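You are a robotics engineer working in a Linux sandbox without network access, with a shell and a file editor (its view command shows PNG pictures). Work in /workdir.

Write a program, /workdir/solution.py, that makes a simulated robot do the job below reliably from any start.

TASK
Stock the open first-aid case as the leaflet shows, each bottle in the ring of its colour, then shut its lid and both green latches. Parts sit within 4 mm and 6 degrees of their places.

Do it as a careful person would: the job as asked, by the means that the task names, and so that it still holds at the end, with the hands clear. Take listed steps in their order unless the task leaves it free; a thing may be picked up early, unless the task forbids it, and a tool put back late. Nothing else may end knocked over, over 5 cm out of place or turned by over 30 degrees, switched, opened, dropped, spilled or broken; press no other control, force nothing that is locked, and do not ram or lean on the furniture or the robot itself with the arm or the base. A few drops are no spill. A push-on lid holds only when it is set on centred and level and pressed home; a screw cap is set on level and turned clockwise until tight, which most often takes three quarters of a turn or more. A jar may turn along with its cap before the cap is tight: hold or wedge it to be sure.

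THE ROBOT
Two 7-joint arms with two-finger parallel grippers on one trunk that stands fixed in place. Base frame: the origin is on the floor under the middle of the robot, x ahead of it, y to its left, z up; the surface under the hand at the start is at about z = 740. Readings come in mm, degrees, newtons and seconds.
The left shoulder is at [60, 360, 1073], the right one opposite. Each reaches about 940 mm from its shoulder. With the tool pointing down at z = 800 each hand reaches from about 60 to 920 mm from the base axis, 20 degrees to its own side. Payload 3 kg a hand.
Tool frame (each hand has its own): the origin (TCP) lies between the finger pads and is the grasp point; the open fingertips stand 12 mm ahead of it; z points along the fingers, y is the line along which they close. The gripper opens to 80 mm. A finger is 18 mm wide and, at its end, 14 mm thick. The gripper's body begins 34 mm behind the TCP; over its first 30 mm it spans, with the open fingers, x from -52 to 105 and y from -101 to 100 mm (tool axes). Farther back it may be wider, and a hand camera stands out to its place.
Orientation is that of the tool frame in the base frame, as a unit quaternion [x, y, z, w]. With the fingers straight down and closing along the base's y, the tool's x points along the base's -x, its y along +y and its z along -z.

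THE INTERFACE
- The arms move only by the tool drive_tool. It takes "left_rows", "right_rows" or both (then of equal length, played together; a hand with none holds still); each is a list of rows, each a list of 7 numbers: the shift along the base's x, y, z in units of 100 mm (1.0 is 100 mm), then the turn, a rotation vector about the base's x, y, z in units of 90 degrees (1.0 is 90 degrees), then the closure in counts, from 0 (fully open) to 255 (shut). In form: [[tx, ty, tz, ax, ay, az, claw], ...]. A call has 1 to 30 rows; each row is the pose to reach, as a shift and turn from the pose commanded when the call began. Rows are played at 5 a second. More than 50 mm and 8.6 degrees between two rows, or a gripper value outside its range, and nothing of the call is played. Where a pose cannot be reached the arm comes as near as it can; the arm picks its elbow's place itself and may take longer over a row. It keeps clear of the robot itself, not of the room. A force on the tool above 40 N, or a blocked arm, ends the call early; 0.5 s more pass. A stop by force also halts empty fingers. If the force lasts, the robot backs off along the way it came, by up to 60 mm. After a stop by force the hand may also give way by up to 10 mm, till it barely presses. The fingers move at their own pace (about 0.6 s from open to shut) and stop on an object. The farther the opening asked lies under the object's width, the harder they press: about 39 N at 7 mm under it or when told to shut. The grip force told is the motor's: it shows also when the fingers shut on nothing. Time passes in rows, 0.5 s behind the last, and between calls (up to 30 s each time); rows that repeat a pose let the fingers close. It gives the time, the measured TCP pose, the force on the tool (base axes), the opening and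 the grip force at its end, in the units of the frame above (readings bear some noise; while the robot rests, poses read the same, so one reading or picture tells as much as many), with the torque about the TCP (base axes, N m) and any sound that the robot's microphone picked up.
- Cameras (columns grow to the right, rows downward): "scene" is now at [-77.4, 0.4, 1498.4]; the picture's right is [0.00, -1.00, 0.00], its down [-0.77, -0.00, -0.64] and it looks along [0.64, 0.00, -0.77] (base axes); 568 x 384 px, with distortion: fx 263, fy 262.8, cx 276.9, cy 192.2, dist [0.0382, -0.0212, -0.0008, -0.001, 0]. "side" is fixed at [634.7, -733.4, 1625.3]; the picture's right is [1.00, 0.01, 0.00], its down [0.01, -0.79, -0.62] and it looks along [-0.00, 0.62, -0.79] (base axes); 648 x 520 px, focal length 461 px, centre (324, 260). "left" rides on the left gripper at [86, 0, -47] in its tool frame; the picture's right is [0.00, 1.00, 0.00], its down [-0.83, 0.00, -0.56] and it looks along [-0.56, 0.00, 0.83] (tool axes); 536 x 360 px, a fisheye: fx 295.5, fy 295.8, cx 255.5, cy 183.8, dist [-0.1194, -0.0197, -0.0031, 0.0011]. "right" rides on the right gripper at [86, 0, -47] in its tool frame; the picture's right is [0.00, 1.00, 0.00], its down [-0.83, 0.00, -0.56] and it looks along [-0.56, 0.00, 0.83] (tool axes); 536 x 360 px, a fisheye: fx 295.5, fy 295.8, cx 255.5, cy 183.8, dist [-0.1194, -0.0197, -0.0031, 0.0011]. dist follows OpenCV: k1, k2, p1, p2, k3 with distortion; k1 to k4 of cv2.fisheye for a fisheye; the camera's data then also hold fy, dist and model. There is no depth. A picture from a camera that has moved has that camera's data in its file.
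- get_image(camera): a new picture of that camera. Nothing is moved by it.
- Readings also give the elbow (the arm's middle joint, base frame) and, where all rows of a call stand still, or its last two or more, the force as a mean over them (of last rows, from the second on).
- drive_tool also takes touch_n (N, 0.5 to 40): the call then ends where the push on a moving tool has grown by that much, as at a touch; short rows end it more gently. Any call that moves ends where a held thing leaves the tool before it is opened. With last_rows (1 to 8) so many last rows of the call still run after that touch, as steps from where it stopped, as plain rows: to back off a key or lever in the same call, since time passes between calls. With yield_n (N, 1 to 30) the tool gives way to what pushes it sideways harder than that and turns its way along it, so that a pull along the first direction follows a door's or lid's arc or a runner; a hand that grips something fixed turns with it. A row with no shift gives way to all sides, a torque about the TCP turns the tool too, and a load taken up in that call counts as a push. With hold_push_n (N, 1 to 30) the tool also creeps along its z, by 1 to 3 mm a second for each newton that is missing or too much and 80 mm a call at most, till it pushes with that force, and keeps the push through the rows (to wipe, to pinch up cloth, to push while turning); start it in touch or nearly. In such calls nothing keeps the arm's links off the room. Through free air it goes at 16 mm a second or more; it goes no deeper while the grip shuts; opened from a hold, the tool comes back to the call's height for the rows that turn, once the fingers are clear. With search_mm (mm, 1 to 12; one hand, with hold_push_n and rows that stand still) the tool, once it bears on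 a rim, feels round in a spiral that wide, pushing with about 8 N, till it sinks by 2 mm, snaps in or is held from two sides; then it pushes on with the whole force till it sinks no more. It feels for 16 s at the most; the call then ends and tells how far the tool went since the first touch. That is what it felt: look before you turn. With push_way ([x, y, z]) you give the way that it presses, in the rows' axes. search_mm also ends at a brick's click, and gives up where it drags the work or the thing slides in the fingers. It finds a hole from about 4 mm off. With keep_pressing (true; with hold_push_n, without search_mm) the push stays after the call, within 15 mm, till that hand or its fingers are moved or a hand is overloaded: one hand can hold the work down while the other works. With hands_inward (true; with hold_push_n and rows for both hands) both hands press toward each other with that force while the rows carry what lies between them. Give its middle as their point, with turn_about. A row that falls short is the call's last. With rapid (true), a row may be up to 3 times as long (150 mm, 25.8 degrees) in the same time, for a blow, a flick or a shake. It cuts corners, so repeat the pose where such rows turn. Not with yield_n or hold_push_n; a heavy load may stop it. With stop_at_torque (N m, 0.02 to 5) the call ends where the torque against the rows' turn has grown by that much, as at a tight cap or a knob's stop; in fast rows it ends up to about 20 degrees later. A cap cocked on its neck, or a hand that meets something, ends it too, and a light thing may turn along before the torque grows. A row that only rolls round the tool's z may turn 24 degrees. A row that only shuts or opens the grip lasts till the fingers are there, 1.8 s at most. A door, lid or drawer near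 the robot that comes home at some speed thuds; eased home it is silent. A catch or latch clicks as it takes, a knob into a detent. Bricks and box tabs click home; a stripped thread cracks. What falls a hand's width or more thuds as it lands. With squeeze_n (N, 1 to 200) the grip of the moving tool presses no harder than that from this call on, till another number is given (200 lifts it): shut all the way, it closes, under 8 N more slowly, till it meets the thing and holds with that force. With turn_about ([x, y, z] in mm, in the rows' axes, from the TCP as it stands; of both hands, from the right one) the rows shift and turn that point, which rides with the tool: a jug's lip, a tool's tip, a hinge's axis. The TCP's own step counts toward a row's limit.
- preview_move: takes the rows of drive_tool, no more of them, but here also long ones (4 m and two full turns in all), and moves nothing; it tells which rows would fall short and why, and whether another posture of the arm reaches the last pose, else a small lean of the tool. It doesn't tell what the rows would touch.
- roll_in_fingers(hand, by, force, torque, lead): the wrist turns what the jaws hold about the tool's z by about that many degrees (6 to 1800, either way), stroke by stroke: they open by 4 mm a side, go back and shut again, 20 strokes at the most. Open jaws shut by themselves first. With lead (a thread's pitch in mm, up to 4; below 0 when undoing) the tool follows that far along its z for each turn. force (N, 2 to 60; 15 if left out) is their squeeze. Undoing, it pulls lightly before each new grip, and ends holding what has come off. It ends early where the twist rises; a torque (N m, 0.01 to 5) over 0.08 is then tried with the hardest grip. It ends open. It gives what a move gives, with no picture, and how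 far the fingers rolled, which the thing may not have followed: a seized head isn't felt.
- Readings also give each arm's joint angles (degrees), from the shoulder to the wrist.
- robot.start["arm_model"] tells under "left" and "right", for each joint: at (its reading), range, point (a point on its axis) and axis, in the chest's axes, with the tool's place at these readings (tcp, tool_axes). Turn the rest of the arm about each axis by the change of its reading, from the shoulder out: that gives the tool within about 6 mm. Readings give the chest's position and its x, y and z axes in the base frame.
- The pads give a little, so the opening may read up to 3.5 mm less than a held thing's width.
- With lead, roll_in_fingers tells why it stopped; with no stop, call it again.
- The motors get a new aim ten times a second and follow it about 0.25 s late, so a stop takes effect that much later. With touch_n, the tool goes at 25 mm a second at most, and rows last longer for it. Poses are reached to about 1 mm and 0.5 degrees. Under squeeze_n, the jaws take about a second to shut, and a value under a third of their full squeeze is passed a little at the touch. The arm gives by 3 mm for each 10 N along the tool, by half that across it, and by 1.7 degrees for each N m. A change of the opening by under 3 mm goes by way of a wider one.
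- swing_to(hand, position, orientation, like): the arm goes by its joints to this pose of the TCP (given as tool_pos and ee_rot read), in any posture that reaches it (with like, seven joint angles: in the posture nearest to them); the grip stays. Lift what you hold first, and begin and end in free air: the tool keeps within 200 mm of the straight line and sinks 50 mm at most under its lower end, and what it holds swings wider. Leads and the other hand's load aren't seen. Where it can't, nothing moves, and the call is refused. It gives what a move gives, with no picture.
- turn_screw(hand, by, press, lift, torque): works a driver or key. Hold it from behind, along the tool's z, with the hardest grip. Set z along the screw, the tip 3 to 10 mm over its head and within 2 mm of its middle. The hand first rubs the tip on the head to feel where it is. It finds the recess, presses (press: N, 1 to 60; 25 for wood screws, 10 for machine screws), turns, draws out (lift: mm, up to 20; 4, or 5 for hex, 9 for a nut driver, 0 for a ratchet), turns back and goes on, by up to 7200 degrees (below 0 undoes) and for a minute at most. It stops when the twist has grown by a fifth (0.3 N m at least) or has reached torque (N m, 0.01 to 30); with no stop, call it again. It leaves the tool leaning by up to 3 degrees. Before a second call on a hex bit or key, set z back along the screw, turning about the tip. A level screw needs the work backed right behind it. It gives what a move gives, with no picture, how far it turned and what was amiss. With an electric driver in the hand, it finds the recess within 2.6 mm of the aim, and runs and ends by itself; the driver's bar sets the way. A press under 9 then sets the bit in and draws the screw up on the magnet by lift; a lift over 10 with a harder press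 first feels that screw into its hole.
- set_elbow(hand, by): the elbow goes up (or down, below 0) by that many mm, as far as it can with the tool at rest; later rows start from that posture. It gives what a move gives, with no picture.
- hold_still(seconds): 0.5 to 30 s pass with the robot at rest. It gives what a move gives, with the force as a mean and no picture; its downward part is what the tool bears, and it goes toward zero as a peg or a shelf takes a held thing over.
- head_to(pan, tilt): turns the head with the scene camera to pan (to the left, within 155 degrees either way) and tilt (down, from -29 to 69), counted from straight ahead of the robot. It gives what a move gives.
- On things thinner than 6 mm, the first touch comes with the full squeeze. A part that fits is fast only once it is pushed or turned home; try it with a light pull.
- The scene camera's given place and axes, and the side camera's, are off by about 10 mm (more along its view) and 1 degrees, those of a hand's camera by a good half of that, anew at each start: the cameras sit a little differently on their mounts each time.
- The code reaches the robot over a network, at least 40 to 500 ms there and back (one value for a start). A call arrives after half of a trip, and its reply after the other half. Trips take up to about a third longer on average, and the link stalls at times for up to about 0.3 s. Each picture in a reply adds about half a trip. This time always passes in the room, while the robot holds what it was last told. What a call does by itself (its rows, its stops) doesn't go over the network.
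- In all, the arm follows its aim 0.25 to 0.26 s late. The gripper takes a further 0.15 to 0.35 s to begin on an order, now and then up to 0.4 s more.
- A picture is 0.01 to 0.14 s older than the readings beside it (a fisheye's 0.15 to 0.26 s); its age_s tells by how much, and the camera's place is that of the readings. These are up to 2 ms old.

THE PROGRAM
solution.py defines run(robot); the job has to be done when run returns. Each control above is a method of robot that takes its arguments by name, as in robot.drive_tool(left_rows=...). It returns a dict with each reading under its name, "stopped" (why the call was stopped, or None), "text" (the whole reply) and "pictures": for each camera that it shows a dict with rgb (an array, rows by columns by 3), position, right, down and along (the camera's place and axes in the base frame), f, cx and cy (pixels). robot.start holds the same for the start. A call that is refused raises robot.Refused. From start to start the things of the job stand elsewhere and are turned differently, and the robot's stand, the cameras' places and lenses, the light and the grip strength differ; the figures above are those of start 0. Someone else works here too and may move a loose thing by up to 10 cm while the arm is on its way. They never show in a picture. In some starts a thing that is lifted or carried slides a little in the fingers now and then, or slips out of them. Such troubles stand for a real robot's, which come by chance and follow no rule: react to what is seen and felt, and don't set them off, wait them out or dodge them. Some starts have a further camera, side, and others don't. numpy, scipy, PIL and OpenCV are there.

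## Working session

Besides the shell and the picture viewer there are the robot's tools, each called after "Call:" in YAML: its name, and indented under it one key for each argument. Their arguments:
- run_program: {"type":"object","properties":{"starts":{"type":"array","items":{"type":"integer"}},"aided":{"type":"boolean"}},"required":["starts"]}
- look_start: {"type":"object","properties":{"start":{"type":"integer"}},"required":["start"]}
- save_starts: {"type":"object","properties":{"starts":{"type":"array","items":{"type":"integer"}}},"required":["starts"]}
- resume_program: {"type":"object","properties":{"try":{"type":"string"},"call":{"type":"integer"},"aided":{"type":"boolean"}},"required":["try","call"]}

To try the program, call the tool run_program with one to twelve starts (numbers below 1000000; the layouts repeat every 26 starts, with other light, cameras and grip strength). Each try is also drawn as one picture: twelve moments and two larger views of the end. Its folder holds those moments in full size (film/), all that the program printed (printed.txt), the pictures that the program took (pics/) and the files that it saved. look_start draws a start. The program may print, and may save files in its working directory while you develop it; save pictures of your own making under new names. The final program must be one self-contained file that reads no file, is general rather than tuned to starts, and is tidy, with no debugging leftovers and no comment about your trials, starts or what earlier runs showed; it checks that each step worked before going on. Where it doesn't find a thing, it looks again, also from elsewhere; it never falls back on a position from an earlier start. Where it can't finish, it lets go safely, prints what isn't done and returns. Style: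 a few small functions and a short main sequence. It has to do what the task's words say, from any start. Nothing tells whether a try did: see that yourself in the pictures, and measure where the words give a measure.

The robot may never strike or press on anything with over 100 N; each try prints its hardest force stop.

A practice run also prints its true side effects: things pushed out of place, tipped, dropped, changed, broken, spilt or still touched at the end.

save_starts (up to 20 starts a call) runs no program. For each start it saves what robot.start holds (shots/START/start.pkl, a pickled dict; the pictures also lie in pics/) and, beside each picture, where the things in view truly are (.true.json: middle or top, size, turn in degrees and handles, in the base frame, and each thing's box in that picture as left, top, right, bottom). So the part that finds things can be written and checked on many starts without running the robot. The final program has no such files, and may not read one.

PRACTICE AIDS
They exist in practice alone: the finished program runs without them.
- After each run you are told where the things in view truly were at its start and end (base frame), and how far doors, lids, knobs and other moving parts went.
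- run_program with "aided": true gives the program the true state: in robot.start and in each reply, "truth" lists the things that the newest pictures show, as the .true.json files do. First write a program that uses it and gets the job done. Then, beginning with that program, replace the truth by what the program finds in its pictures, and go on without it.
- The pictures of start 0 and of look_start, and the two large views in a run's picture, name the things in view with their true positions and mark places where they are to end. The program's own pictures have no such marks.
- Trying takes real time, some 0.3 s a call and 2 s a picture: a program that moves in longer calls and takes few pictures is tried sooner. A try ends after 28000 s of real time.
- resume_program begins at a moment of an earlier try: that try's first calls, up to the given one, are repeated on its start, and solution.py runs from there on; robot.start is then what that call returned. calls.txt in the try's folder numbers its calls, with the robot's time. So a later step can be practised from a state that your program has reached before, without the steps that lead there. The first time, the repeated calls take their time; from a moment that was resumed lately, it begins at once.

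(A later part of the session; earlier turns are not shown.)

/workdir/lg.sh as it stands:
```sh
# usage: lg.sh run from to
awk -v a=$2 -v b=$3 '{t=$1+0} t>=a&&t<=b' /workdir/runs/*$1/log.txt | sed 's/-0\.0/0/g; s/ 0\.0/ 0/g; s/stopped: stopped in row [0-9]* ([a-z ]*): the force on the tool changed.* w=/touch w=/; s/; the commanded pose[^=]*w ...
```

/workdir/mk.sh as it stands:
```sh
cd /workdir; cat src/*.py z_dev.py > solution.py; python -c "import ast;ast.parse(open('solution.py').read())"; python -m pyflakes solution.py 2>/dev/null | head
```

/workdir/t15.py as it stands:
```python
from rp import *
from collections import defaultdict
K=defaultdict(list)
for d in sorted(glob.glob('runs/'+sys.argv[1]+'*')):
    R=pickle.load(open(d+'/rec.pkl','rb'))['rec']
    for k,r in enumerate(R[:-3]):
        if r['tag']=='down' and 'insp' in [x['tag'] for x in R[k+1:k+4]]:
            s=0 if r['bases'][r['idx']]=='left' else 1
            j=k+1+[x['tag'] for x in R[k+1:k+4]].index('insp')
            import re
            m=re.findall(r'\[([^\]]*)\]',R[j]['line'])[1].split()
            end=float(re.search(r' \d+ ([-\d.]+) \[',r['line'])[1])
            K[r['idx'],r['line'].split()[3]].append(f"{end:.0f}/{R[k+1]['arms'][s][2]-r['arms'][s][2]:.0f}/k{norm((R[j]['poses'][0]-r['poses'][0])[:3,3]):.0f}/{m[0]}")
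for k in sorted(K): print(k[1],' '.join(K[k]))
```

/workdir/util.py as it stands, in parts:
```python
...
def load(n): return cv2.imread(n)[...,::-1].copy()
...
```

```bash
cd /workdir; sh mk.sh; sh lg.sh 035_start84 1120 1160 120; rm -rf runs/02[1-6]_*/pics
```

```text
1130s touch w=25.1 at [383.9, 17.5, 837.9]
1131s #185 spot case 0.41 [0.2 0 0 0 0 0]
1131s #186 spot bottle carrier 0.46 [-0.1 -0.1 0 0 0 0]
1131s #187 load lotion bottle 0.63 0.63 [0.6 0.4 0.2 0 0.1 0]
1131s #188 down lotion bottle 18 -1 [0.0 0 0 0 0 0] 2.15 2.49
1141s #189 spot case 0.69 [0.0 -0.1 0 0 0 0]
1141s #190 spot bottle carrier 0.49 [-0.2 -0.3 0 0 0 0]
1141s #191 insp lotion bottle 0.54 0.69 [0.7 -0.3 0 0 0 0] [0.8 0] 0.90
1147s #192 TROUBLE case there is no clear way for the arm
1151s #193 plan tray left direct 7.36 [14.0 0 52.0]
```

Call:
run_program:
  starts: [92,93,94,95,96,97,98,99,100,101,102,103]

```text
start 92: the program ran to its end; ended at 2048 s after 1012 calls; force stops 0; side effects: none; picture: runs/036_start92/film.png
truly, at the start (base frame, mm): first-aid case middle [672.0, -56.0, 780.0], turned 69.0 degrees; low divider middle [687.0, 223.0, 767.0], turned -87.0 degrees; tall divider middle [737.0, 225.0, 780.0], turned -87.0 degrees; chest syrup carton middle [520.0, 409.0, 760.0], turned 155.0 degrees; blue wipes pack middle [735.0, 389.0, 754.0], turned -18.0 degrees; spirit bottle middle [530.0, -419.0, 798.0], turned -42.0 degrees; lotion bottle middle [765.0, -469.0, 789.0], turned -36.0 degrees; saline bottle middle [527.0, -506.0, 788.0], turned 85.0 degrees; iodine bottle middle [366.0, -536.0, 784.0], turned 11.0 degrees; bottle carrier middle [807.0, -330.0, 784.0], turned -177.0 degrees; sleeved gauze bandage middle [467.0, -326.0,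 754.0], turned 178.0 degrees; sleeved gauze bandage middle [536.0, -309.0, 754.0], turned 178.0 degrees; pink strapping roll middle [405.0, -144.0, 752.0], turned -156.0 degrees; pink strapping roll middle [691.0, -273.0, 752.0], turned -110.0 degrees; blue strapping roll middle [620.0, -347.0, 752.0], turned 24.0 degrees; blue strapping roll middle [298.0, -396.0, 752.0], turned -170.0 degrees
truly, at the end (base frame, mm): first-aid case middle [597.0, -56.0, 780.0], turned 67.0 degrees; low divider middle [578.0, -105.0, 765.0], turned 157.0 degrees; tall divider middle [613.0, -26.0, 778.0], turned 157.0 degrees; chest syrup carton middle [563.0, -145.0, 764.0], turned -113.0 degrees; blue wipes pack middle [594.0, -65.0, 758.0], turned 67.0 degrees; spirit bottle middle [576.0, 22.0, 806.0], turned 144.0 degrees; lotion bottle middle [687.0, 21.0, 797.0], turned -15.0 degrees; saline bottle middle [619.0, 56.0, 796.0], turned -73.0 degrees; iodine bottle middle [644.0, -14.0, 792.0], turned -58.0 degrees; bottle carrier middle [632.0, 21.0, 788.0], turned 66.0 degrees; sleeved gauze bandage middle [555.0, -158.0, 806.0], turned -113.0 degrees; sleeved gauze bandage middle [572.0, -122.0, 806.0], turned 68.0 degrees; pink strapping roll middle [644.0, -77.0, 804.0], turned -14.0 degrees; pink strapping roll middle [643.0, -77.0, 829.0], turned -102.0 degrees; blue strapping roll middle [552.0, -39.0, 829.0], turned -13.0 degrees; blue strapping roll middle [551.0, -39.0, 804.0], turned 137.0 degrees
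The case is stocked and latched.
END 2048 real 1957 cpu 260 open: []

start 93: the program ran to its end; ended at 1882 s after 950 calls; force stops 0; side effects: none; picture: runs/036_start93/film.png
truly, at the start (base frame, mm): first-aid case middle [668.0, 53.0, 780.0], turned 175.0 degrees; low divider middle [663.0, 259.0, 767.0], turned -72.0 degrees; tall divider middle [711.0, 274.0, 780.0], turned -72.0 degrees; chest syrup carton middle [370.0, 497.0, 760.0], turned -65.0 degrees; blue wipes pack middle [710.0, 426.0, 754.0], turned 71.0 degrees; spirit bottle middle [458.0, -466.0, 798.0], turned 106.0 degrees; lotion bottle middle [441.0, -315.0, 789.0], turned 174.0 degrees; saline bottle middle [632.0, -247.0, 788.0], turned -172.0 degrees; iodine bottle middle [685.0, -407.0, 784.0], turned -37.0 degrees; bottle carrier middle [761.0, -172.0, 784.0], turned -157.0 degrees; sleeved gauze bandage middle [407.0, -190.0, 754.0], turned -177.0 degrees; sleeved gauze bandage middle [533.0, -127.0, 754.0], turned -158.0 degrees; pink strapping roll middle [435.0, 41.0, 752.0], turned -173.0 degrees; pink strapping roll middle [575.0, -334.0, 752.0], turned 177.0 degrees; blue strapping roll middle [312.0, -286.0, 752.0], turned 33.0 degrees; blue strapping roll middle [524.0, -399.0, 752.0], turned -23.0 degrees
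truly, at the end (base frame, mm): first-aid case middle [665.0, 53.0, 780.0], turned 175.0 degrees; low divider middle [717.0, 50.0, 765.0], turned -95.0 degrees; tall divider middle [632.0, 58.0, 778.0], turned -95.0 degrees; chest syrup carton middle [759.0, 45.0, 764.0], turned 175.0 degrees; blue wipes pack middle [674.0, 54.0, 758.0], turned -5.0 degrees; spirit bottle middle [596.0, 8.0, 806.0], turned -65.0 degrees; lotion bottle middle [562.0, 115.0, 797.0], turned 139.0 degrees; saline bottle middle [550.0, 39.0, 796.0], turned -72.0 degrees; iodine bottle middle [609.0, 85.0, 792.0], turned 18.0 degrees; bottle carrier middle [579.0, 62.0, 788.0], turned 175.0 degrees; sleeved gauze bandage middle [773.0, 44.0, 806.0], turned 175.0 degrees; sleeved gauze bandage middle [733.0, 49.0, 806.0], turned 175.0 degrees; pink strapping roll middle [670.0, 105.0, 829.0], turned -163.0 degrees; pink strapping roll middle [669.0, 105.0, 804.0], turned -173.0 degrees; blue strapping roll middle [660.0, 7.0, 829.0], turned 163.0 degrees; blue strapping roll middle [661.0, 6.0, 804.0], turned -133.0 degrees
The case is stocked and latched.
END 1882 real 1811 cpu 225 open: []

start 94: the program ran to its end; ended at 1765 s after 905 calls; force stops 0; side effects: none; picture: runs/036_start94/film.png
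truly, at the start (base frame, mm): first-aid case middle [604.0, -36.0, 780.0], turned -90.0 degrees; low divider middle [738.0, 128.0, 767.0], turned -104.0 degrees; tall divider middle [787.0, 116.0, 780.0], turned -104.0 degrees; chest syrup carton middle [531.0, 394.0, 760.0], turned -87.0 degrees; blue wipes pack middle [650.0, 290.0, 754.0], turned 58.0 degrees; spirit bottle middle [737.0, -355.0, 798.0], turned 79.0 degrees; lotion bottle middle [378.0, -241.0, 789.0], turned 8.0 degrees; saline bottle middle [753.0, -236.0, 788.0], turned -111.0 degrees; iodine bottle middle [493.0, -474.0, 784.0], turned -138.0 degrees; bottle carrier middle [926.0, -136.0, 784.0], turned -138.0 degrees; sleeved gauze bandage middle [532.0, -301.0, 754.0], turned -179.0 degrees; sleeved gauze bandage middle [634.0, -342.0, 754.0], turned 145.0 degrees; pink strapping roll middle [693.0, -548.0, 752.0], turned 69.0 degrees; pink strapping roll middle [894.0, -397.0, 752.0], turned 32.0 degrees; blue strapping roll middle [568.0, -471.0, 752.0], turned -176.0 degrees; blue strapping roll middle [827.0, -392.0, 752.0], turned -131.0 degrees
truly, at the end (base frame, mm): first-aid case middle [567.0, -34.0, 780.0], turned -52.0 degrees; low divider middle [533.0, 6.0, 765.0], turned 38.0 degrees; tall divider middle [587.0, -61.0, 778.0], turned 38.0 degrees; chest syrup carton middle [506.0, 39.0, 764.0], turned -52.0 degrees; blue wipes pack middle [560.0, -29.0, 758.0], turned 127.0 degrees; spirit bottle middle [646.0, -54.0, 806.0], turned 42.0 degrees; lotion bottle middle [593.0, -151.0, 797.0], turned -28.0 degrees; saline bottle middle [657.0, -107.0, 796.0], turned -73.0 degrees; iodine bottle middle [583.0, -98.0, 792.0], turned -40.0 degrees; bottle carrier middle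 [620.0, -103.0, 788.0], turned -52.0 degrees; sleeved gauze bandage middle [497.0, 50.0, 806.0], turned 129.0 degrees; sleeved gauze bandage middle [522.0, 19.0, 806.0], turned -52.0 degrees; pink strapping roll middle [525.0, -66.0, 829.0], turned -177.0 degrees; pink strapping roll middle [526.0, -66.0, 804.0], turned 101.0 degrees; blue strapping roll middle [605.0, -3.0, 804.0], turned -107.0 degrees; blue strapping roll middle [604.0, -4.0, 829.0], turned -92.0 degrees
The case is stocked and latched.
END 1765 real 1668 cpu 205 open: []

start 95: the program ran to its end; ended at 1909 s after 970 calls; force stops 0; side effects: none; picture: runs/036_start95/film.png
truly, at the start (base frame, mm): first-aid case middle [615.0, 116.0, 780.0], turned -89.0 degrees; low divider middle [696.0, 354.0, 767.0], turned -88.0 degrees; tall divider middle [745.0, 356.0, 780.0], turned -88.0 degrees; chest syrup carton middle [644.0, 495.0, 760.0], turned 84.0 degrees; blue wipes pack middle [674.0, 610.0, 754.0], turned -124.0 degrees; spirit bottle middle [653.0, -280.0, 798.0], turned 173.0 degrees; lotion bottle middle [791.0, -228.0, 789.0], turned 69.0 degrees; saline bottle middle [682.0, -80.0, 788.0], turned -67.0 degrees; iodine bottle middle [524.0, -320.0, 784.0], turned 78.0 degrees; bottle carrier middle [863.0, -6.0, 784.0], turned -173.0 degrees; sleeved gauze bandage middle [473.0, -59.0, 754.0], turned 170.0 degrees; sleeved gauze bandage middle [556.0, -146.0, 754.0], turned -166.0 degrees; pink strapping roll middle [369.0, -254.0, 752.0], turned -70.0 degrees; pink strapping roll middle [359.0, -186.0, 752.0], turned -124.0 degrees; blue strapping roll middle [481.0, -215.0, 752.0], turned -72.0 degrees; blue strapping roll middle [348.0,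 -14.0, 752.0], turned 41.0 degrees
truly, at the end (base frame, mm): first-aid case middle [575.0, 75.0, 780.0], turned -29.0 degrees; low divider middle [529.0, 98.0, 765.0], turned 61.0 degrees; tall divider middle [604.0, 57.0, 778.0], turned -119.0 degrees; chest syrup carton middle [491.0, 120.0, 764.0], turned 151.0 degrees; blue wipes pack middle [566.0, 79.0, 758.0], turned 150.0 degrees; spirit bottle middle [655.0, 86.0, 806.0], turned -96.0 degrees; lotion bottle middle [643.0, -23.0, 797.0], turned 69.0 degrees; saline bottle middle [684.0, 41.0, 796.0], turned -21.0 degrees; iodine bottle middle [613.0, 22.0, 792.0], turned 19.0 degrees; bottle carrier middle [649.0, 32.0, 788.0], turned -29.0 degrees; sleeved gauze bandage middle [479.0, 126.0, 806.0], turned -29.0 degrees; sleeved gauze bandage middle [515.0, 107.0, 806.0], turned 151.0 degrees; pink strapping roll middle [550.0, 30.0, 804.0], turned 21.0 degrees; pink strapping roll middle [551.0, 30.0, 829.0], turned -168.0 degrees; blue strapping roll middle [598.0, 118.0, 829.0], turned -161.0 degrees; blue strapping roll middle [599.0, 117.0, 804.0], turned 78.0 degrees
The case is stocked and latched.
END 1908 real 1886 cpu 287 open: []

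start 96: the program ran to its end; ended at 1729 s after 924 calls; force stops 0; side effects: none; picture: runs/036_start96/film.png
truly, at the start (base frame, mm): first-aid case middle [658.0, 59.0, 780.0], turned 8.0 degrees; low divider middle [790.0, 262.0, 767.0], turned -72.0 degrees; tall divider middle [837.0, 277.0, 780.0], turned -72.0 degrees; chest syrup carton middle [769.0, 549.0, 760.0], turned -78.0 degrees; blue wipes pack middle [563.0, 479.0, 754.0], turned -4.0 degrees; spirit bottle middle [784.0, -327.0, 798.0], turned 116.0 degrees; lotion bottle middle [607.0, -396.0, 789.0], turned -99.0 degrees; saline bottle middle [740.0, -92.0, 788.0], turned 136.0 degrees; iodine bottle middle [900.0, 29.0, 784.0], turned -60.0 degrees; bottle carrier middle [902.0, -185.0, 784.0], turned -161.0 degrees; sleeved gauze bandage middle [604.0, -189.0, 754.0], turned 173.0 degrees; sleeved gauze bandage middle [691.0, -242.0, 754.0], turned -171.0 degrees; pink strapping roll middle [804.0, -417.0, 752.0], turned 82.0 degrees; pink strapping roll middle [923.0, -373.0, 752.0], turned 96.0 degrees; blue strapping roll middle [776.0, -243.0, 752.0], turned -19.0 degrees; blue strapping roll middle [508.0, -238.0, 752.0], turned -73.0 degrees
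truly, at the end (base frame, mm): first-aid case middle [498.0, -65.0, 780.0], turned 48.0 degrees; low divider middle [464.0, -104.0, 765.0], turned 138.0 degrees; tall divider middle [523.0, -41.0, 778.0], turned 138.0 degrees; chest syrup carton middle [436.0, -135.0, 764.0], turned 48.0 degrees; blue wipes pack middle [494.0, -73.0, 758.0], turned 48.0 degrees; spirit bottle middle [505.0, 17.0, 806.0], turned -136.0 degrees; lotion bottle middle [609.0, -21.0, 797.0], turned -36.0 degrees; saline bottle middle [555.0, 35.0, 796.0], turned -176.0 degrees; iodine bottle middle [558.0, -40.0, 792.0], turned 49.0 degrees; bottle carrier middle [557.0, -2.0, 788.0], turned 47.0 degrees; sleeved gauze bandage middle [452.0, -117.0, 806.0], turned 48.0 degrees; sleeved gauze bandage middle [426.0, -147.0, 806.0], turned -132.0 degrees; pink strapping roll middle [536.0, -101.0, 829.0], turned 40.0 degrees; pink strapping roll middle [536.0, -100.0, 804.0], turned -95.0 degrees; blue strapping roll middle [462.0, -34.0, 829.0], turned -1.0 degrees; blue strapping roll middle [461.0, -33.0, 804.0], turned -101.0 degrees
The case is stocked and latched.
END 1728 real 1583 cpu 183 open: []

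start 97: the program ran to its end; ended at 1672 s after 921 calls; force stops 0; side effects: none; picture: runs/036_start97/film.png
truly, at the start (base frame, mm): first-aid case middle [547.0, 23.0, 780.0], turned 17.0 degrees; low divider middle [727.0, 256.0, 767.0], turned -105.0 degrees; tall divider middle [775.0, 243.0, 780.0], turned -105.0 degrees; chest syrup carton middle [605.0, 451.0, 760.0], turned -66.0 degrees; blue wipes pack middle [779.0, 457.0, 754.0], turned 146.0 degrees; spirit bottle middle [897.0, -374.0, 798.0], turned -161.0 degrees; lotion bottle middle [718.0, -363.0, 789.0], turned -57.0 degrees; saline bottle middle [375.0, -185.0, 788.0], turned -177.0 degrees; iodine bottle middle [614.0, -491.0, 784.0], turned -162.0 degrees; bottle carrier middle [884.0, -169.0, 784.0], turned -101.0 degrees; sleeved gauze bandage middle [519.0, -277.0, 754.0], turned -173.0 degrees; sleeved gauze bandage middle [581.0, -276.0, 754.0], turned 171.0 degrees; pink strapping roll middle [356.0, -395.0, 752.0], turned 52.0 degrees; pink strapping roll middle [715.0, -477.0, 752.0], turned 158.0 degrees; blue strapping roll middle [697.0, -262.0, 752.0], turned 163.0 degrees; blue strapping roll middle [805.0, -332.0, 752.0], turned -94.0 degrees
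truly, at the end (base frame, mm): first-aid case middle [547.0, 24.0, 780.0], turned 17.0 degrees; low divider middle [498.0, 6.0, 765.0], turned 107.0 degrees; tall divider middle [580.0, 31.0, 778.0], turned 107.0 degrees; chest syrup carton middle [457.0, -5.0, 764.0], turned 16.0 degrees; blue wipes pack middle [539.0, 20.0, 758.0], turned 17.0 degrees; spirit bottle middle [595.0, 90.0, 806.0], turned -40.0 degrees; lotion bottle middle [665.0, 3.0, 797.0], turned -71.0 degrees; saline bottle middle [648.0, 78.0, 796.0], turned 139.0 degrees; iodine bottle middle [613.0, 14.0, 792.0], turned -27.0 degrees; bottle carrier middle [630.0, 46.0, 788.0], turned 16.0 degrees; sleeved gauze bandage middle [443.0, -8.0, 806.0], turned -163.0 degrees; sleeved gauze bandage middle [481.0, 3.0, 806.0], turned -164.0 degrees; pink strapping roll middle [562.0, -26.0, 804.0], turned 3.0 degrees; pink strapping roll middle [561.0, -26.0, 829.0], turned -156.0 degrees; blue strapping roll middle [533.0, 71.0, 829.0], turned -151.0 degrees; blue strapping roll middle [533.0, 70.0, 804.0], turned -24.0 degrees
414s #56 ! a move was stopped: stopped in row 8 (left hand): the held thing left the tool; the comm
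The case is stocked and latched.
END 1672 real 1661 cpu 193 open: []

start 98: the program ran to its end; ended at 1602 s after 959 calls; force stops 0; side effects: none; picture: runs/036_start98/film.png
truly, at the start (base frame, mm): first-aid case middle [444.0, -16.0, 780.0], turned -2.0 degrees; low divider middle [697.0, 136.0, 767.0], turned -88.0 degrees; tall divider middle [747.0, 137.0, 780.0], turned -88.0 degrees; chest syrup carton middle [472.0, 377.0, 760.0], turned -102.0 degrees; blue wipes pack middle [703.0, 357.0, 754.0], turned 54.0 degrees; spirit bottle middle [730.0, -80.0, 798.0], turned 137.0 degrees; lotion bottle middle [340.0, -519.0, 789.0], turned -144.0 degrees; saline bottle middle [528.0, -412.0, 788.0], turned -149.0 degrees; iodine bottle middle [685.0, -359.0, 784.0], turned -33.0 degrees; bottle carrier middle [756.0, -199.0, 784.0], turned 110.0 degrees; sleeved gauze bandage middle [511.0, -202.0, 754.0], turned 170.0 degrees; sleeved gauze bandage middle [615.0, -308.0, 754.0], turned 175.0 degrees; pink strapping roll middle [378.0, -154.0, 752.0], turned -43.0 degrees; pink strapping roll middle [702.0, -527.0, 752.0], turned 162.0 degrees; blue strapping roll middle [588.0, -182.0, 752.0], turned 74.0 degrees; blue strapping roll middle [579.0, -483.0, 752.0], turned 62.0 degrees
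truly, at the end (base frame, mm): first-aid case middle [442.0, -20.0, 780.0], turned -1.0 degrees; low divider middle [390.0, -21.0, 765.0], turned -91.0 degrees; tall divider middle [476.0, -23.0, 778.0], turned 89.0 degrees; chest syrup carton middle [347.0, -21.0, 764.0], turned 179.0 degrees; blue wipes pack middle [433.0, -22.0, 758.0], turned -1.0 degrees; spirit bottle middle [507.0, 28.0, 806.0], turned 127.0 degrees; lotion bottle middle [546.0, -75.0, 797.0], turned -130.0 degrees; saline bottle middle [553.0, 2.0, 796.0], turned -75.0 degrees; iodine bottle middle [499.0, -49.0, 792.0], turned -19.0 degrees; bottle carrier middle [526.0, -24.0, 788.0], turned -2.0 degrees; sleeved gauze bandage middle [373.0, -21.0, 806.0], turned 179.0 degrees; sleeved gauze bandage middle [332.0, -20.0, 806.0], turned 179.0 degrees; pink strapping roll middle [440.0, -72.0, 829.0], turned -14.0 degrees; pink strapping roll middle [440.0, -72.0, 804.0], turned -139.0 degrees; blue strapping roll middle [441.0, 27.0, 804.0], turned 118.0 degrees; blue strapping roll middle [441.0, 28.0, 829.0], turned 105.0 degrees
701s #139 ! a swing was stopped: stopped (right hand): the held thing left the tool; the commanded 
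970s #193 ! there is no clear way for the arm
The case is stocked and latched.
END 1602 real 1600 cpu 205 open: []

start 99: the program ran to its end; ended at 2138 s after 981 calls; force stops 0; side effects: none; picture: runs/036_start99/film.png
truly, at the start (base frame, mm): first-aid case middle [588.0, -68.0, 780.0], turned -97.0 degrees; low divider middle [733.0, 267.0, 767.0], turned -77.0 degrees; tall divider middle [782.0, 279.0, 780.0], turned -77.0 degrees; chest syrup carton middle [628.0, 440.0, 760.0], turned 140.0 degrees; blue wipes pack middle [788.0, 436.0, 754.0], turned -46.0 degrees; spirit bottle middle [386.0, -144.0, 798.0], turned 51.0 degrees; lotion bottle middle [695.0, -494.0, 789.0], turned 81.0 degrees; saline bottle middle [891.0, -449.0, 788.0], turned 8.0 degrees; iodine bottle middle [707.0, -331.0, 784.0], turned 116.0 degrees; bottle carrier middle [870.0, -9.0, 784.0], turned 91.0 degrees; sleeved gauze bandage middle [452.0, -295.0, 754.0], turned -144.0 degrees; sleeved gauze bandage middle [576.0, -306.0, 754.0], turned 173.0 degrees; pink strapping roll middle [620.0, -444.0, 752.0], turned 67.0 degrees; pink strapping roll middle [473.0, -478.0, 752.0], turned -123.0 degrees; blue strapping roll middle [617.0, -518.0, 752.0], turned 153.0 degrees; blue strapping roll middle [813.0, -382.0, 752.0], turned 97.0 degrees
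truly, at the end (base frame, mm): first-aid case middle [585.0, -68.0, 780.0], turned -156.0 degrees; low divider middle [632.0, -45.0, 765.0], turned 114.0 degrees; tall divider middle [553.0, -80.0, 778.0], turned 114.0 degrees; chest syrup carton middle [671.0, -28.0, 764.0], turned 24.0 degrees; blue wipes pack middle [592.0, -62.0, 758.0], turned -157.0 degrees; spirit bottle middle [545.0, -141.0, 806.0], turned -135.0 degrees; lotion bottle middle [466.0, -64.0, 797.0], turned 164.0 degrees; saline bottle middle [492.0, -137.0, 796.0], turned 92.0 degrees; iodine bottle middle [519.0, -67.0, 792.0], turned -175.0 degrees; bottle carrier middle [505.0, -102.0, 788.0], turned -156.0 degrees; sleeved gauze bandage middle [684.0, -22.0, 806.0], turned 24.0 degrees; sleeved gauze bandage middle [646.0, -38.0, 806.0], turned 24.0 degrees; pink strapping roll middle [564.0, -21.0, 829.0], turned 75.0 degrees; pink strapping roll middle [564.0, -20.0, 804.0], turned -84.0 degrees; blue strapping roll middle [604.0, -112.0, 829.0], turned -169.0 degrees; blue strapping roll middle [604.0, -113.0, 804.0], turned 1.0 degrees
The case is stocked and latched.
END 2138 real 1887 cpu 232 open: []

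start 100: the program ran to its end; ended at 1705 s after 877 calls; force stops 0; side effects: none; picture: runs/036_start100/film.png
truly, at the start (base frame, mm): first-aid case middle [549.0, -69.0, 780.0], turned 97.0 degrees; low divider middle [716.0, 178.0, 767.0], turned -80.0 degrees; tall divider middle [765.0, 187.0, 780.0], turned -80.0 degrees; chest syrup carton middle [496.0, 391.0, 760.0], turned -179.0 degrees; blue wipes pack middle [729.0, 348.0, 754.0], turned -87.0 degrees; spirit bottle middle [330.0, -438.0, 798.0], turned -122.0 degrees; lotion bottle middle [548.0, -411.0, 789.0], turned 15.0 degrees; saline bottle middle [627.0, -271.0, 788.0], turned 18.0 degrees; iodine bottle middle [959.0, -400.0, 784.0], turned -23.0 degrees; bottle carrier middle [742.0, -278.0, 784.0], turned -8.0 degrees; sleeved gauze bandage middle [480.0, -321.0, 754.0], turned 175.0 degrees; sleeved gauze bandage middle [573.0, -295.0, 754.0], turned 179.0 degrees; pink strapping roll middle [395.0, -338.0, 752.0], turned 28.0 degrees; pink strapping roll middle [797.0, -453.0, 752.0], turned 134.0 degrees; blue strapping roll middle [469.0, -426.0, 752.0], turned 15.0 degrees; blue strapping roll middle [660.0, -505.0, 752.0], turned 43.0 degrees
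truly, at the end (base frame, mm): first-aid case middle [551.0, -71.0, 780.0], turned 97.0 degrees; low divider middle [560.0, -122.0, 765.0], turned -173.0 degrees; tall divider middle [550.0, -37.0, 778.0], turned -173.0 degrees; chest syrup carton middle [565.0, -165.0, 764.0], turned 97.0 degrees; blue wipes pack middle [555.0, -80.0, 758.0], turned 94.0 degrees; spirit bottle middle [496.0, -13.0, 806.0], turned -100.0 degrees; lotion bottle middle [591.0, 41.0, 797.0], turned 82.0 degrees; saline bottle middle [514.0, 38.0, 796.0], turned 40.0 degrees; iodine bottle middle [573.0, -9.0, 792.0], turned 148.0 degrees; bottle carrier middle [544.0, 14.0, 788.0], turned 97.0 degrees; sleeved gauze bandage middle [561.0, -140.0, 806.0], turned -83.0 degrees; sleeved gauze bandage middle [565.0, -179.0, 806.0], turned -83.0 degrees; pink strapping roll middle [602.0, -65.0, 804.0], turned 110.0 degrees; pink strapping roll middle [601.0, -65.0, 829.0], turned 156.0 degrees; blue strapping roll middle [503.0, -78.0, 804.0], turned -8.0 degrees; blue strapping roll middle [503.0, -77.0, 829.0], turned 50.0 degrees
The case is stocked and latched.
END 1705 real 1571 cpu 167 open: []

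start 101: the program ran to its end; ended at 1717 s after 926 calls; force stops 0; side effects: none; picture: runs/036_start101/film.png
truly, at the start (base frame, mm): first-aid case middle [687.0, 62.0, 780.0], turned 0.0 degrees; low divider middle [785.0, 352.0, 767.0], turned -74.0 degrees; tall divider middle [833.0, 366.0, 780.0], turned -74.0 degrees; chest syrup carton middle [645.0, 489.0, 760.0], turned 29.0 degrees; blue wipes pack middle [792.0, 545.0, 754.0], turned -64.0 degrees; spirit bottle middle [714.0, -272.0, 798.0], turned -16.0 degrees; lotion bottle middle [848.0, -424.0, 789.0], turned -33.0 degrees; saline bottle middle [422.0, -323.0, 788.0], turned -15.0 degrees; iodine bottle middle [758.0, -339.0, 784.0], turned 119.0 degrees; bottle carrier middle [867.0, -196.0, 784.0], turned -33.0 degrees; sleeved gauze bandage middle [570.0, -215.0, 754.0], turned -178.0 degrees; sleeved gauze bandage middle [664.0, -129.0, 754.0], turned -168.0 degrees; pink strapping roll middle [440.0, -189.0, 752.0], turned 97.0 degrees; pink strapping roll middle [670.0, -349.0, 752.0], turned 8.0 degrees; blue strapping roll middle [753.0, -437.0, 752.0], turned 161.0 degrees; blue strapping roll middle [837.0, -336.0, 752.0], turned -12.0 degrees
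truly, at the end (base frame, mm): first-aid case middle [686.0, 62.0, 780.0], turned 0.0 degrees; tall divider middle [720.0, 59.0, 778.0], turned -90.0 degrees; chest syrup carton middle [591.0, 60.0, 764.0], turned 0.0 degrees; blue wipes pack middle [675.0, 59.0, 758.0], turned 0.0 degrees; spirit bottle middle [749.0, 110.0, 806.0], turned 29.0 degrees; lotion bottle middle [792.0, 8.0, 797.0], turned 12.0 degrees; saline bottle middle [797.0, 85.0, 796.0], turned -164.0 degrees; iodine bottle middle [744.0, 33.0, 792.0], turned 134.0 degrees; bottle carrier middle [771.0, 59.0, 788.0], turned 0.0 degrees; sleeved gauze bandage middle [577.0, 61.0, 806.0], turned 180.0 degrees; sleeved gauze bandage middle [618.0, 60.0, 806.0], turned 179.0 degrees; pink strapping roll middle [685.0, 9.0, 804.0], turned -174.0 degrees; pink strapping roll middle [685.0, 10.0, 829.0], turned 53.0 degrees; blue strapping roll middle [686.0, 110.0, 829.0], turned -155.0 degrees; blue strapping roll middle [686.0, 110.0, 804.0], turned 32.0 degrees; elastic bandage middle [685.0, 59.0, 817.0], turned -120.0 degrees
948s #174 ! a swing was stopped: stopped (left hand): the held thing left the tool; the commanded p
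The case is stocked and latched.
END 1717 real 1518 cpu 158 open: []

start 102: the program ran to its end; ended at 1711 s after 1005 calls; force stops 0; side effects: none; picture: runs/036_start102/film.png
truly, at the start (base frame, mm): first-aid case middle [638.0, 84.0, 780.0], turned 22.0 degrees; low divider middle [765.0, 315.0, 767.0], turned -90.0 degrees; tall divider middle [815.0, 315.0, 780.0], turned -90.0 degrees; chest syrup carton middle [605.0, 544.0, 760.0], turned -115.0 degrees; blue wipes pack middle [752.0, 477.0, 754.0], turned 161.0 degrees; spirit bottle middle [596.0, -354.0, 798.0], turned -170.0 degrees; lotion bottle middle [352.0, -265.0, 789.0], turned 137.0 degrees; saline bottle middle [895.0, 102.0, 788.0], turned 51.0 degrees; iodine bottle middle [788.0, -259.0, 784.0], turned 11.0 degrees; bottle carrier middle [878.0, -134.0, 784.0], turned -5.0 degrees; sleeved gauze bandage middle [452.0, -130.0, 754.0], turned -165.0 degrees; sleeved gauze bandage middle [613.0, -212.0, 754.0], turned 160.0 degrees; pink strapping roll middle [844.0, -347.0, 752.0], turned 67.0 degrees; pink strapping roll middle [627.0, -430.0, 752.0], turned 122.0 degrees; blue strapping roll middle [697.0, -161.0, 752.0], turned -123.0 degrees; blue strapping roll middle [503.0, -290.0, 752.0], turned 129.0 degrees
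truly, at the end (base frame, mm): first-aid case middle [639.0, 83.0, 780.0], turned 23.0 degrees; low divider middle [592.0, 60.0, 765.0], turned 113.0 degrees; tall divider middle [671.0, 93.0, 778.0], turned 113.0 degrees; chest syrup carton middle [553.0, 44.0, 764.0], turned -158.0 degrees; blue wipes pack middle [631.0, 78.0, 758.0], turned 23.0 degrees; spirit bottle middle [680.0, 153.0, 806.0], turned 108.0 degrees; lotion bottle middle [759.0, 75.0, 797.0], turned 143.0 degrees; saline bottle middle [734.0, 148.0, 796.0], turned 134.0 degrees; iodine bottle middle [705.0, 80.0, 792.0], turned 86.0 degrees; bottle carrier middle [719.0, 114.0, 788.0], turned 22.0 degrees; sleeved gauze bandage middle [576.0, 54.0, 806.0], turned -158.0 degrees; sleeved gauze bandage middle [538.0, 39.0, 806.0], turned 22.0 degrees; pink strapping roll middle [658.0, 34.0, 804.0], turned 134.0 degrees; pink strapping roll middle [658.0, 34.0, 829.0], turned -170.0 degrees; blue strapping roll middle [621.0, 125.0, 829.0], turned -116.0 degrees; blue strapping roll middle [620.0, 126.0, 804.0], turned 178.0 degrees
379s #47 ! the syrup carton is not where it was
641s #95 ! a move was stopped: stopped in row 8 (right hand): the held thing left the tool; the com
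754s #118 ! a move was stopped: stopped in row 5 (right hand): the held thing left the tool; the co
The case is stocked and latched.
END 1711 real 1735 cpu 246 open: []

start 103: the program ran to its end; ended at 1914 s after 963 calls; force stops 0; side effects: none; picture: runs/036_start103/film.png
truly, at the start (base frame, mm): first-aid case middle [632.0, -63.0, 780.0], turned -179.0 degrees; low divider middle [729.0, 186.0, 767.0], turned -91.0 degrees; tall divider middle [779.0, 184.0, 780.0], turned -91.0 degrees; chest syrup carton middle [481.0, 358.0, 760.0], turned -87.0 degrees; blue wipes pack middle [697.0, 422.0, 754.0], turned 24.0 degrees; spirit bottle middle [767.0, -419.0, 798.0], turned 78.0 degrees; lotion bottle middle [846.0, -470.0, 789.0], turned 56.0 degrees; saline bottle middle [657.0, -463.0, 788.0], turned 113.0 degrees; iodine bottle middle [592.0, -479.0, 784.0], turned -51.0 degrees; bottle carrier middle [880.0, -176.0, 784.0], turned 3.0 degrees; sleeved gauze bandage middle [497.0, -320.0, 754.0], turned 168.0 degrees; sleeved gauze bandage middle [569.0, -314.0, 754.0], turned -173.0 degrees; pink strapping roll middle [364.0, -193.0, 752.0], turned 172.0 degrees; pink strapping roll middle [345.0, -322.0, 752.0], turned -26.0 degrees; blue strapping roll middle [676.0, -296.0, 752.0], turned 59.0 degrees; blue strapping roll middle [323.0, -435.0, 752.0], turned 164.0 degrees
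truly, at the end (base frame, mm): first-aid case middle [435.0, -143.0, 780.0], turned 162.0 degrees; low divider middle [485.0, -158.0, 765.0], turned 72.0 degrees; tall divider middle [403.0, -131.0, 778.0], turned -108.0 degrees; chest syrup carton middle [525.0, -169.0, 764.0], turned 163.0 degrees; blue wipes pack middle [444.0, -144.0, 758.0], turned -17.0 degrees; spirit bottle middle [360.0, -171.0, 806.0], turned -149.0 degrees; lotion bottle middle [350.0, -61.0, 797.0], turned 114.0 degrees; saline bottle middle [321.0, -133.0, 796.0], turned -9.0 degrees; iodine bottle middle [388.0, -100.0, 792.0], turned -54.0 degrees; bottle carrier middle [355.0, -116.0, 788.0], turned 162.0 degrees; sleeved gauze bandage middle [501.0, -162.0, 806.0], turned -17.0 degrees; sleeved gauze bandage middle [539.0, -175.0, 806.0], turned -18.0 degrees; pink strapping roll middle [452.0, -94.0, 829.0], turned -132.0 degrees; pink strapping roll middle [451.0, -94.0, 804.0], turned -104.0 degrees; blue strapping roll middle [420.0, -189.0, 829.0], turned 116.0 degrees; blue strapping roll middle [421.0, -190.0, 804.0], turned 41.0 degrees
1149s #197 ! the gauze bandage is not where it was
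The case is stocked and latched.
END 1914 real 1782 cpu 216 open: []
```

```bash
cd /workdir; python ev.py 036 0 9999 300; cat > chk.py <<'E'
"""chk.py < lines: 'start cx cy yaw | x y yaw (low tall carton wipes) | x y (spirit lotion saline iodine) | carrier x y yaw | gauze x y x y | pink x y x y | blue x y x y'"""
import sys,numpy as np
N=[('low',-52,0,90),('tall',34,0,90),('cart',-95,0,0),('wip',-9,0,0),('spi',66.2,51),('lot',108.8,-51),('sal',114.2,26),('iod',60.8,-26),('car',87.5,0,0),('g',-69.5,0),('g',-109.5,0),('p',-.5,-50),('p',-.5,-50),('b',-.5,50),('b',-.5,50)]
for l in sys.stdin:
    v=[float(x) for x in l.replace('|',' ').split()]
    s,cx,cy,yaw=v[:4];v=v[4:];a=np.radians(yaw);R=np.array([[np.cos(a),np.sin(a)],[-np.sin(a),np.cos(a)]]);out=[]
    for n in N:
        k=len(n)-1;p=R@(np.array(v[:2])-(cx,cy))+(0,2.5);d=p-n[1:3]
        if n[0]=='g': d=min((p-m[1:3] for m in N if m[0]=='g'),key=np.linalg.norm)
        out.append(f"{n[0]} {np.linalg.norm(d):.1f}"+(f"/{abs((v[2]-yaw-n[3]+90)%180-90):.0f}" if k==3 else ''));v=v[k:]
    print(int(s),' '.join(out))
E
python chk.py <<'E'
92 597 -56 67 578 -105 157 613 -26 157 563 -145 -113 594 -65 67 576 22 687 21 619 56 644 -14 632 21 66 555 -158 572 -122 644 -77 643 -77 552 -39 551 -39
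97 547 24 17 498 6 107 580 31 107 457 -5 16 539 20 17 595 90 665 3 648 78 613 14 630 46 16 443 -8 481 3 562 -26 561 -26 533 71 533 70
98 442 -20 -1 390 -21 -91 476 -23 89 347 -21 179 433 -22 -1 507 28 546 -75 553 2 499 -49 526 -24 -2 373 -21 332 -20 440 -72 440 -72 441 27 441 28
100 551 -71 97 560 -122 -173 550 -37 -173 565 -165 97 555 -80 94 496 -13 591 41 514 38 573 -9 544 14 97 561 -140 565 -179 602 -65 601 -65 503 -78 503 -77
101 686 62 0 634 59 90 720 59 -90 591 60 0 675 59 0 749 110 792 8 797 85 744 33 771 59 0 577 61 618 60 685 9 685 10 686 110 686 110
E
ls runs/036_start98/film shots/0/pics | head -40; python -c "
import json,glob
f=glob.glob('/workdir/shots/0/pics/*scene.true.json')[0];d=json.load(open(f));d=d if isinstance(d,list) else d.get('things',d)
for t in d:
    if 'carrier' in t['name'] or 'case' in t['name']: print(t)"
```

```text
036_start10 +low +tal +syr +wip +bot +iod +sal +lot +spi +tra +gau*2 +blu +pin +blu +pin +bei
036_start10 +low +tal +syr +wip dra*2 +bot +iod +sal +lot +spi !left#174 #175tra:t0.81 +tra +gau*2 +blu +pin +blu +pin +bei
036_start10 +low proper +tal !not where it was #48syr:t0.66 +syr +wip +bot !left#95 #96iod:t0.67 +iod !left#118 #119lot:t90.58 +spi +sal +lot +tra +gau*2 +blu +pin +blu +pin +bei
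036_start10 +low +tal +syr +wip way +bot +iod +sal +lot +spi +tra +gau !not where it was #198gau:t0.83 +gau +blu +pin*2 +bei way +blu
036_start92 +tal +low +syr +wip dra*3 +bot +iod +sal +lot +spi +tra +gau*2 +pin +blu*2 +pin +bei way
036_start93 +low +tal +syr +wip proper +bot +iod +sal +lot +spi +tra +gau proper +gau +blu +pin ref*4 +blu +pin +bei
036_start94 +tal way +low +syr +wip way +bot +iod +sal +lot +spi +tra +gau*2 +blu +pin +blu +pin +bei
036_start95 +low +tal +syr +wip dra #68bot:t0.63 dra #72bot:t0.66 dra #76bot:t0.64 dra way +bot +iod +sal +lot +spi +tra +gau*2 +blu +pin +blu +pin +bei
036_start96 +tal +low +syr +wip proper +bot +sal +lot +spi way +iod +tra +gau*2 +blu +pin +blu +pin +bei
036_start97 +tal +low +syr !left#56 #57wip:t0.92 +wip dra +bot +iod +sal +lot +spi +tra +gau*2 +blu +pin +blu +pin +bei
036_start98 +tal +low +syr +wip +bot +iod +sal +lot !left#139 #140spi:t0.74 +spi +tra !way for the arm +gau*2 +blu +pin +blu +pin +bei
036_start99 +low +tal +syr +wip dra way proper +bot +iod +sal +lot +spi +tra +gau*2 +blu +pin +blu +pin ref*3 +bei
92 low 1.0/0 tall 0.5/0 cart 1.0/0 wip 1.8/0 spi 2.9 lot 2.9 sal 2.5 iod 4.1 car 3.0/1 g 1.5 g 1.1 p 1.1 p 2.1 b 1.5 b 2.4
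97 low 0.4/0 tall 0.6/0 cart 1.2/1 wip 1.0/0 spi 1.2 lot 2.4 sal 2.3 iod 0.7 car 1.8/1 g 2.4 g 1.7 p 0.4 p 0.9 b 1.8 b 0.8
98 low 0.6/0 tall 0.1/0 cart 0.2/0 wip 0.3/0 spi 2.1 lot 3.9 sal 3.6 iod 3.3 car 3.4/1 g 0.6 g 0.8 p 0.8 p 0.8 b 1.4 b 1.4
100 low 0.4/0 tall 0.7/0 cart 0.1/0 wip 0.6/3 spi 2.2 lot 2.5 sal 1.5 iod 2.1 car 2.5/0 g 1.0 g 1.9 p 1.2 p 2.2 b 1.2 b 1.0
101 low 0.5/0 tall 0.5/0 cart 0.5/0 wip 2.1/0 spi 3.2 lot 2.8 sal 3.2 iod 2.8 car 2.5/0 g 1.6 g 1.6 p 0.7 p 0.7 b 0.7 b 0.7
runs/036_start98/film:
00_0s.png
01_40s.png
02_119s.png
03_174s.png
04_252s.png
05_368s.png
06_568s.png
07_780s.png
08_970s.png
09_1137s.png
10_1404s.png
11_1602s.png

shots/0/pics:
000_left.json
000_left.png
000_left.true.json
000_right.json
000_right.png
000_right.true.json
000_scene.json
000_scene.png
000_scene.true.json
000_side.json
000_side.png
000_side.true.json
{'name': 'first-aid case', 'centre': [509.0, 0.0, 780.0], 'size': [277.0, 182.0, 80.0], 'yaw': 138.0, 'tilt': 0, 'foot_top_z': [740.0, 820.0], 'box': [228, 164, 315, 244]}
{'name': 'bottle carrier', 'centre': [791.0, -221.0, 784.0], 'size': [94.0, 158.0, 88.0], 'yaw': 178.0, 'tilt': 0, 'foot_top_z': [740.0, 828.0], 'box': [306, 141, 344, 166]}
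```

View /workdir/runs/036_start98/film.png

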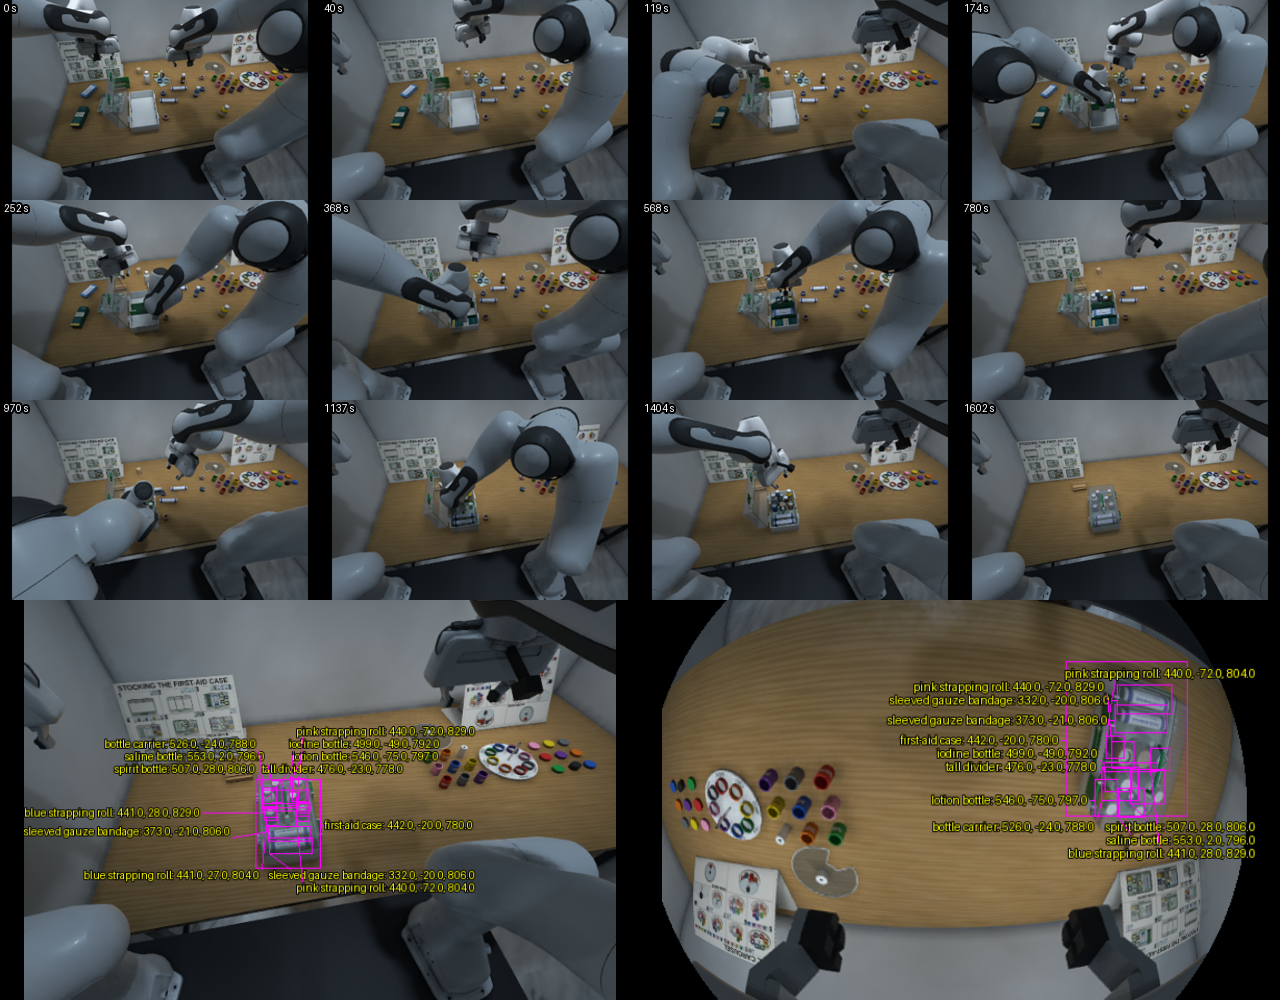

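```bash
cd /workdir && sed -i "s/('spi',66.2,51),('lot',108.8,-51),('sal',114.2,26),('iod',60.8,-26),('car',87.5,0,0)/('spi',64.7,51),('lot',107.3,-51),('sal',112.7,26),('iod',59.3,-26),('car',86,0,0)/" chk.py; python t15.py 036 | sed -n '3,6p'; for s in 92 101; do grep -A22 "insp wipes" runs/036_start$s/log.txt | grep -E "wipes|touch|stopped" | sed 's/-0\.0/0/g; s/ 0\.0/ 0/g; s/stopped.* w=/touch w=/' | cut -c1-100; done; sh lg.sh 036_start98 955 990 120
```

```text
syrup 44/15/k0/0.1 40/16/k0/0.3 46/15/k0/0.8 45/15/k0/2.0 44/5/k0/0.5 45/15/k0/0.7 44/15/k0/0.3 45/15/k0/0.3 46/15/k0/1.5 44/15/k0/0.6 38/16/k0/0.4 44/15/k0/0.6
wipes 54/15/k0/0.3 56/15/k0/5.2 53/15/k0/1.3 53/14/k0/1.5 55/4/k0/4.2 53/15/k0/0.5 53/15/k0/1.6 55/15/k0/1.5 52/4/k1/0.3 50/15/k0/3.6 53/15/k0/0.3 51/15/k0/6.8
bottle -1/15/k0/0.2 -1/15/k0/0.2 -1/15/k0/0.6 -1/15/k0/0.4 -1/14/k0/0.4 -1/15/k0/0.3 -1/15/k1/1.0 -1/16/k0/0.6 -1/15/k0/0.6 -1/14/k0/0.9 -1/15/k0/0.4 -1/15/k1/0.5
iodine -1/5/k0/0.8 -1/15/k0/0.3 -1/15/k0/2.9 -1/15/k0/0.6 -1/15/k0/0.9 -1/15/k0/0.3 -1/15/k0/2.1 -1/15/k0/0.4 -1/15/k0/0.6 -1/15/k0/2.4 -1/15/k0/0.5 -1/15/k0/1.5
475s #64 insp wipes pack 0.57 0.72 [-3.4 2.4 0 0 0 -0.2] [4.2 0.2] 0.57
496s #65 spot wipes pack 0.77 [-1.9 -4.8 0 0 0 -0.1]
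504s touch w=0.2 at [699.7, -86.6, 785.4]
507s #66 drag wipes pack [3.5 2.3 0 0 0 0.2] None
510s #68 spot wipes pack 0.64 [-4.1 -1.2 0 0 0 -0.2]
522s #69 spot wipes pack 0.70 [0.1 0.2 0 0 0 0]
530s touch w=0.2 at [699.4, -84.2, 785.1]
534s #70 drag wipes pack [6.0 6.1 0 0 0 0.3] None
537s #72 spot wipes pack 0.75 [3.1 -1.6 0 0 0 -0.4]
548s #73 spot wipes pack 0.65 [-0.3 -0.1 0 0 0 0.1]
556s touch w=0.2 at [707.8, -80.1, 785.3]
558s #74 drag wipes pack [-3.2 1.4 0 0 0 0.4] None
561s #76 spot wipes pack 0.73 [-0.7 -0.1 0 0 0 -0.3]
511s #70 insp wipes pack 0.60 0.75 [-4.3 -2.8 0 0 0 0.2] [5.2 0.2] 0.56
518s #71 spot wipes pack 0.76 [-5.4 -0.3 0 0 0 0.1]
526s touch w=0.1 at [667.7, 56.4, 785.3]
529s #72 drag wipes pack [4.3 2.8 0 0 0 -0.2] None
532s #74 spot wipes pack 0.75 [-0.4 -0.9 0 0 0 0]
538s #75 spot wipes pack 0.81 [-0.2 -0.1 0 0 0 0]
547s touch w=0.1 at [671.2, 57.8, 785.2]
549s #76 drag wipes pack [5.8 1.2 0 0 0 -0.1] None
553s #78 spot wipes pack 0.77 [-1.4 -0.3 0 0 0 0]
961s #190 spot case 0.53 [0.4 -1.0 0 0 0 -0.1]
961s #191 insp tray 0.67 0.82 [0.0 -0.3 0 0 0 0] [0.3 0] 0.75
961s #192 plan gauze bandage right direct 15.46 [0.0 5.0 -20.0]
970s #193 TROUBLE case there is no clear way for the arm
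974s #194 plan gauze bandage right direct 15.46 [0.0 5.0 -20.0]
```

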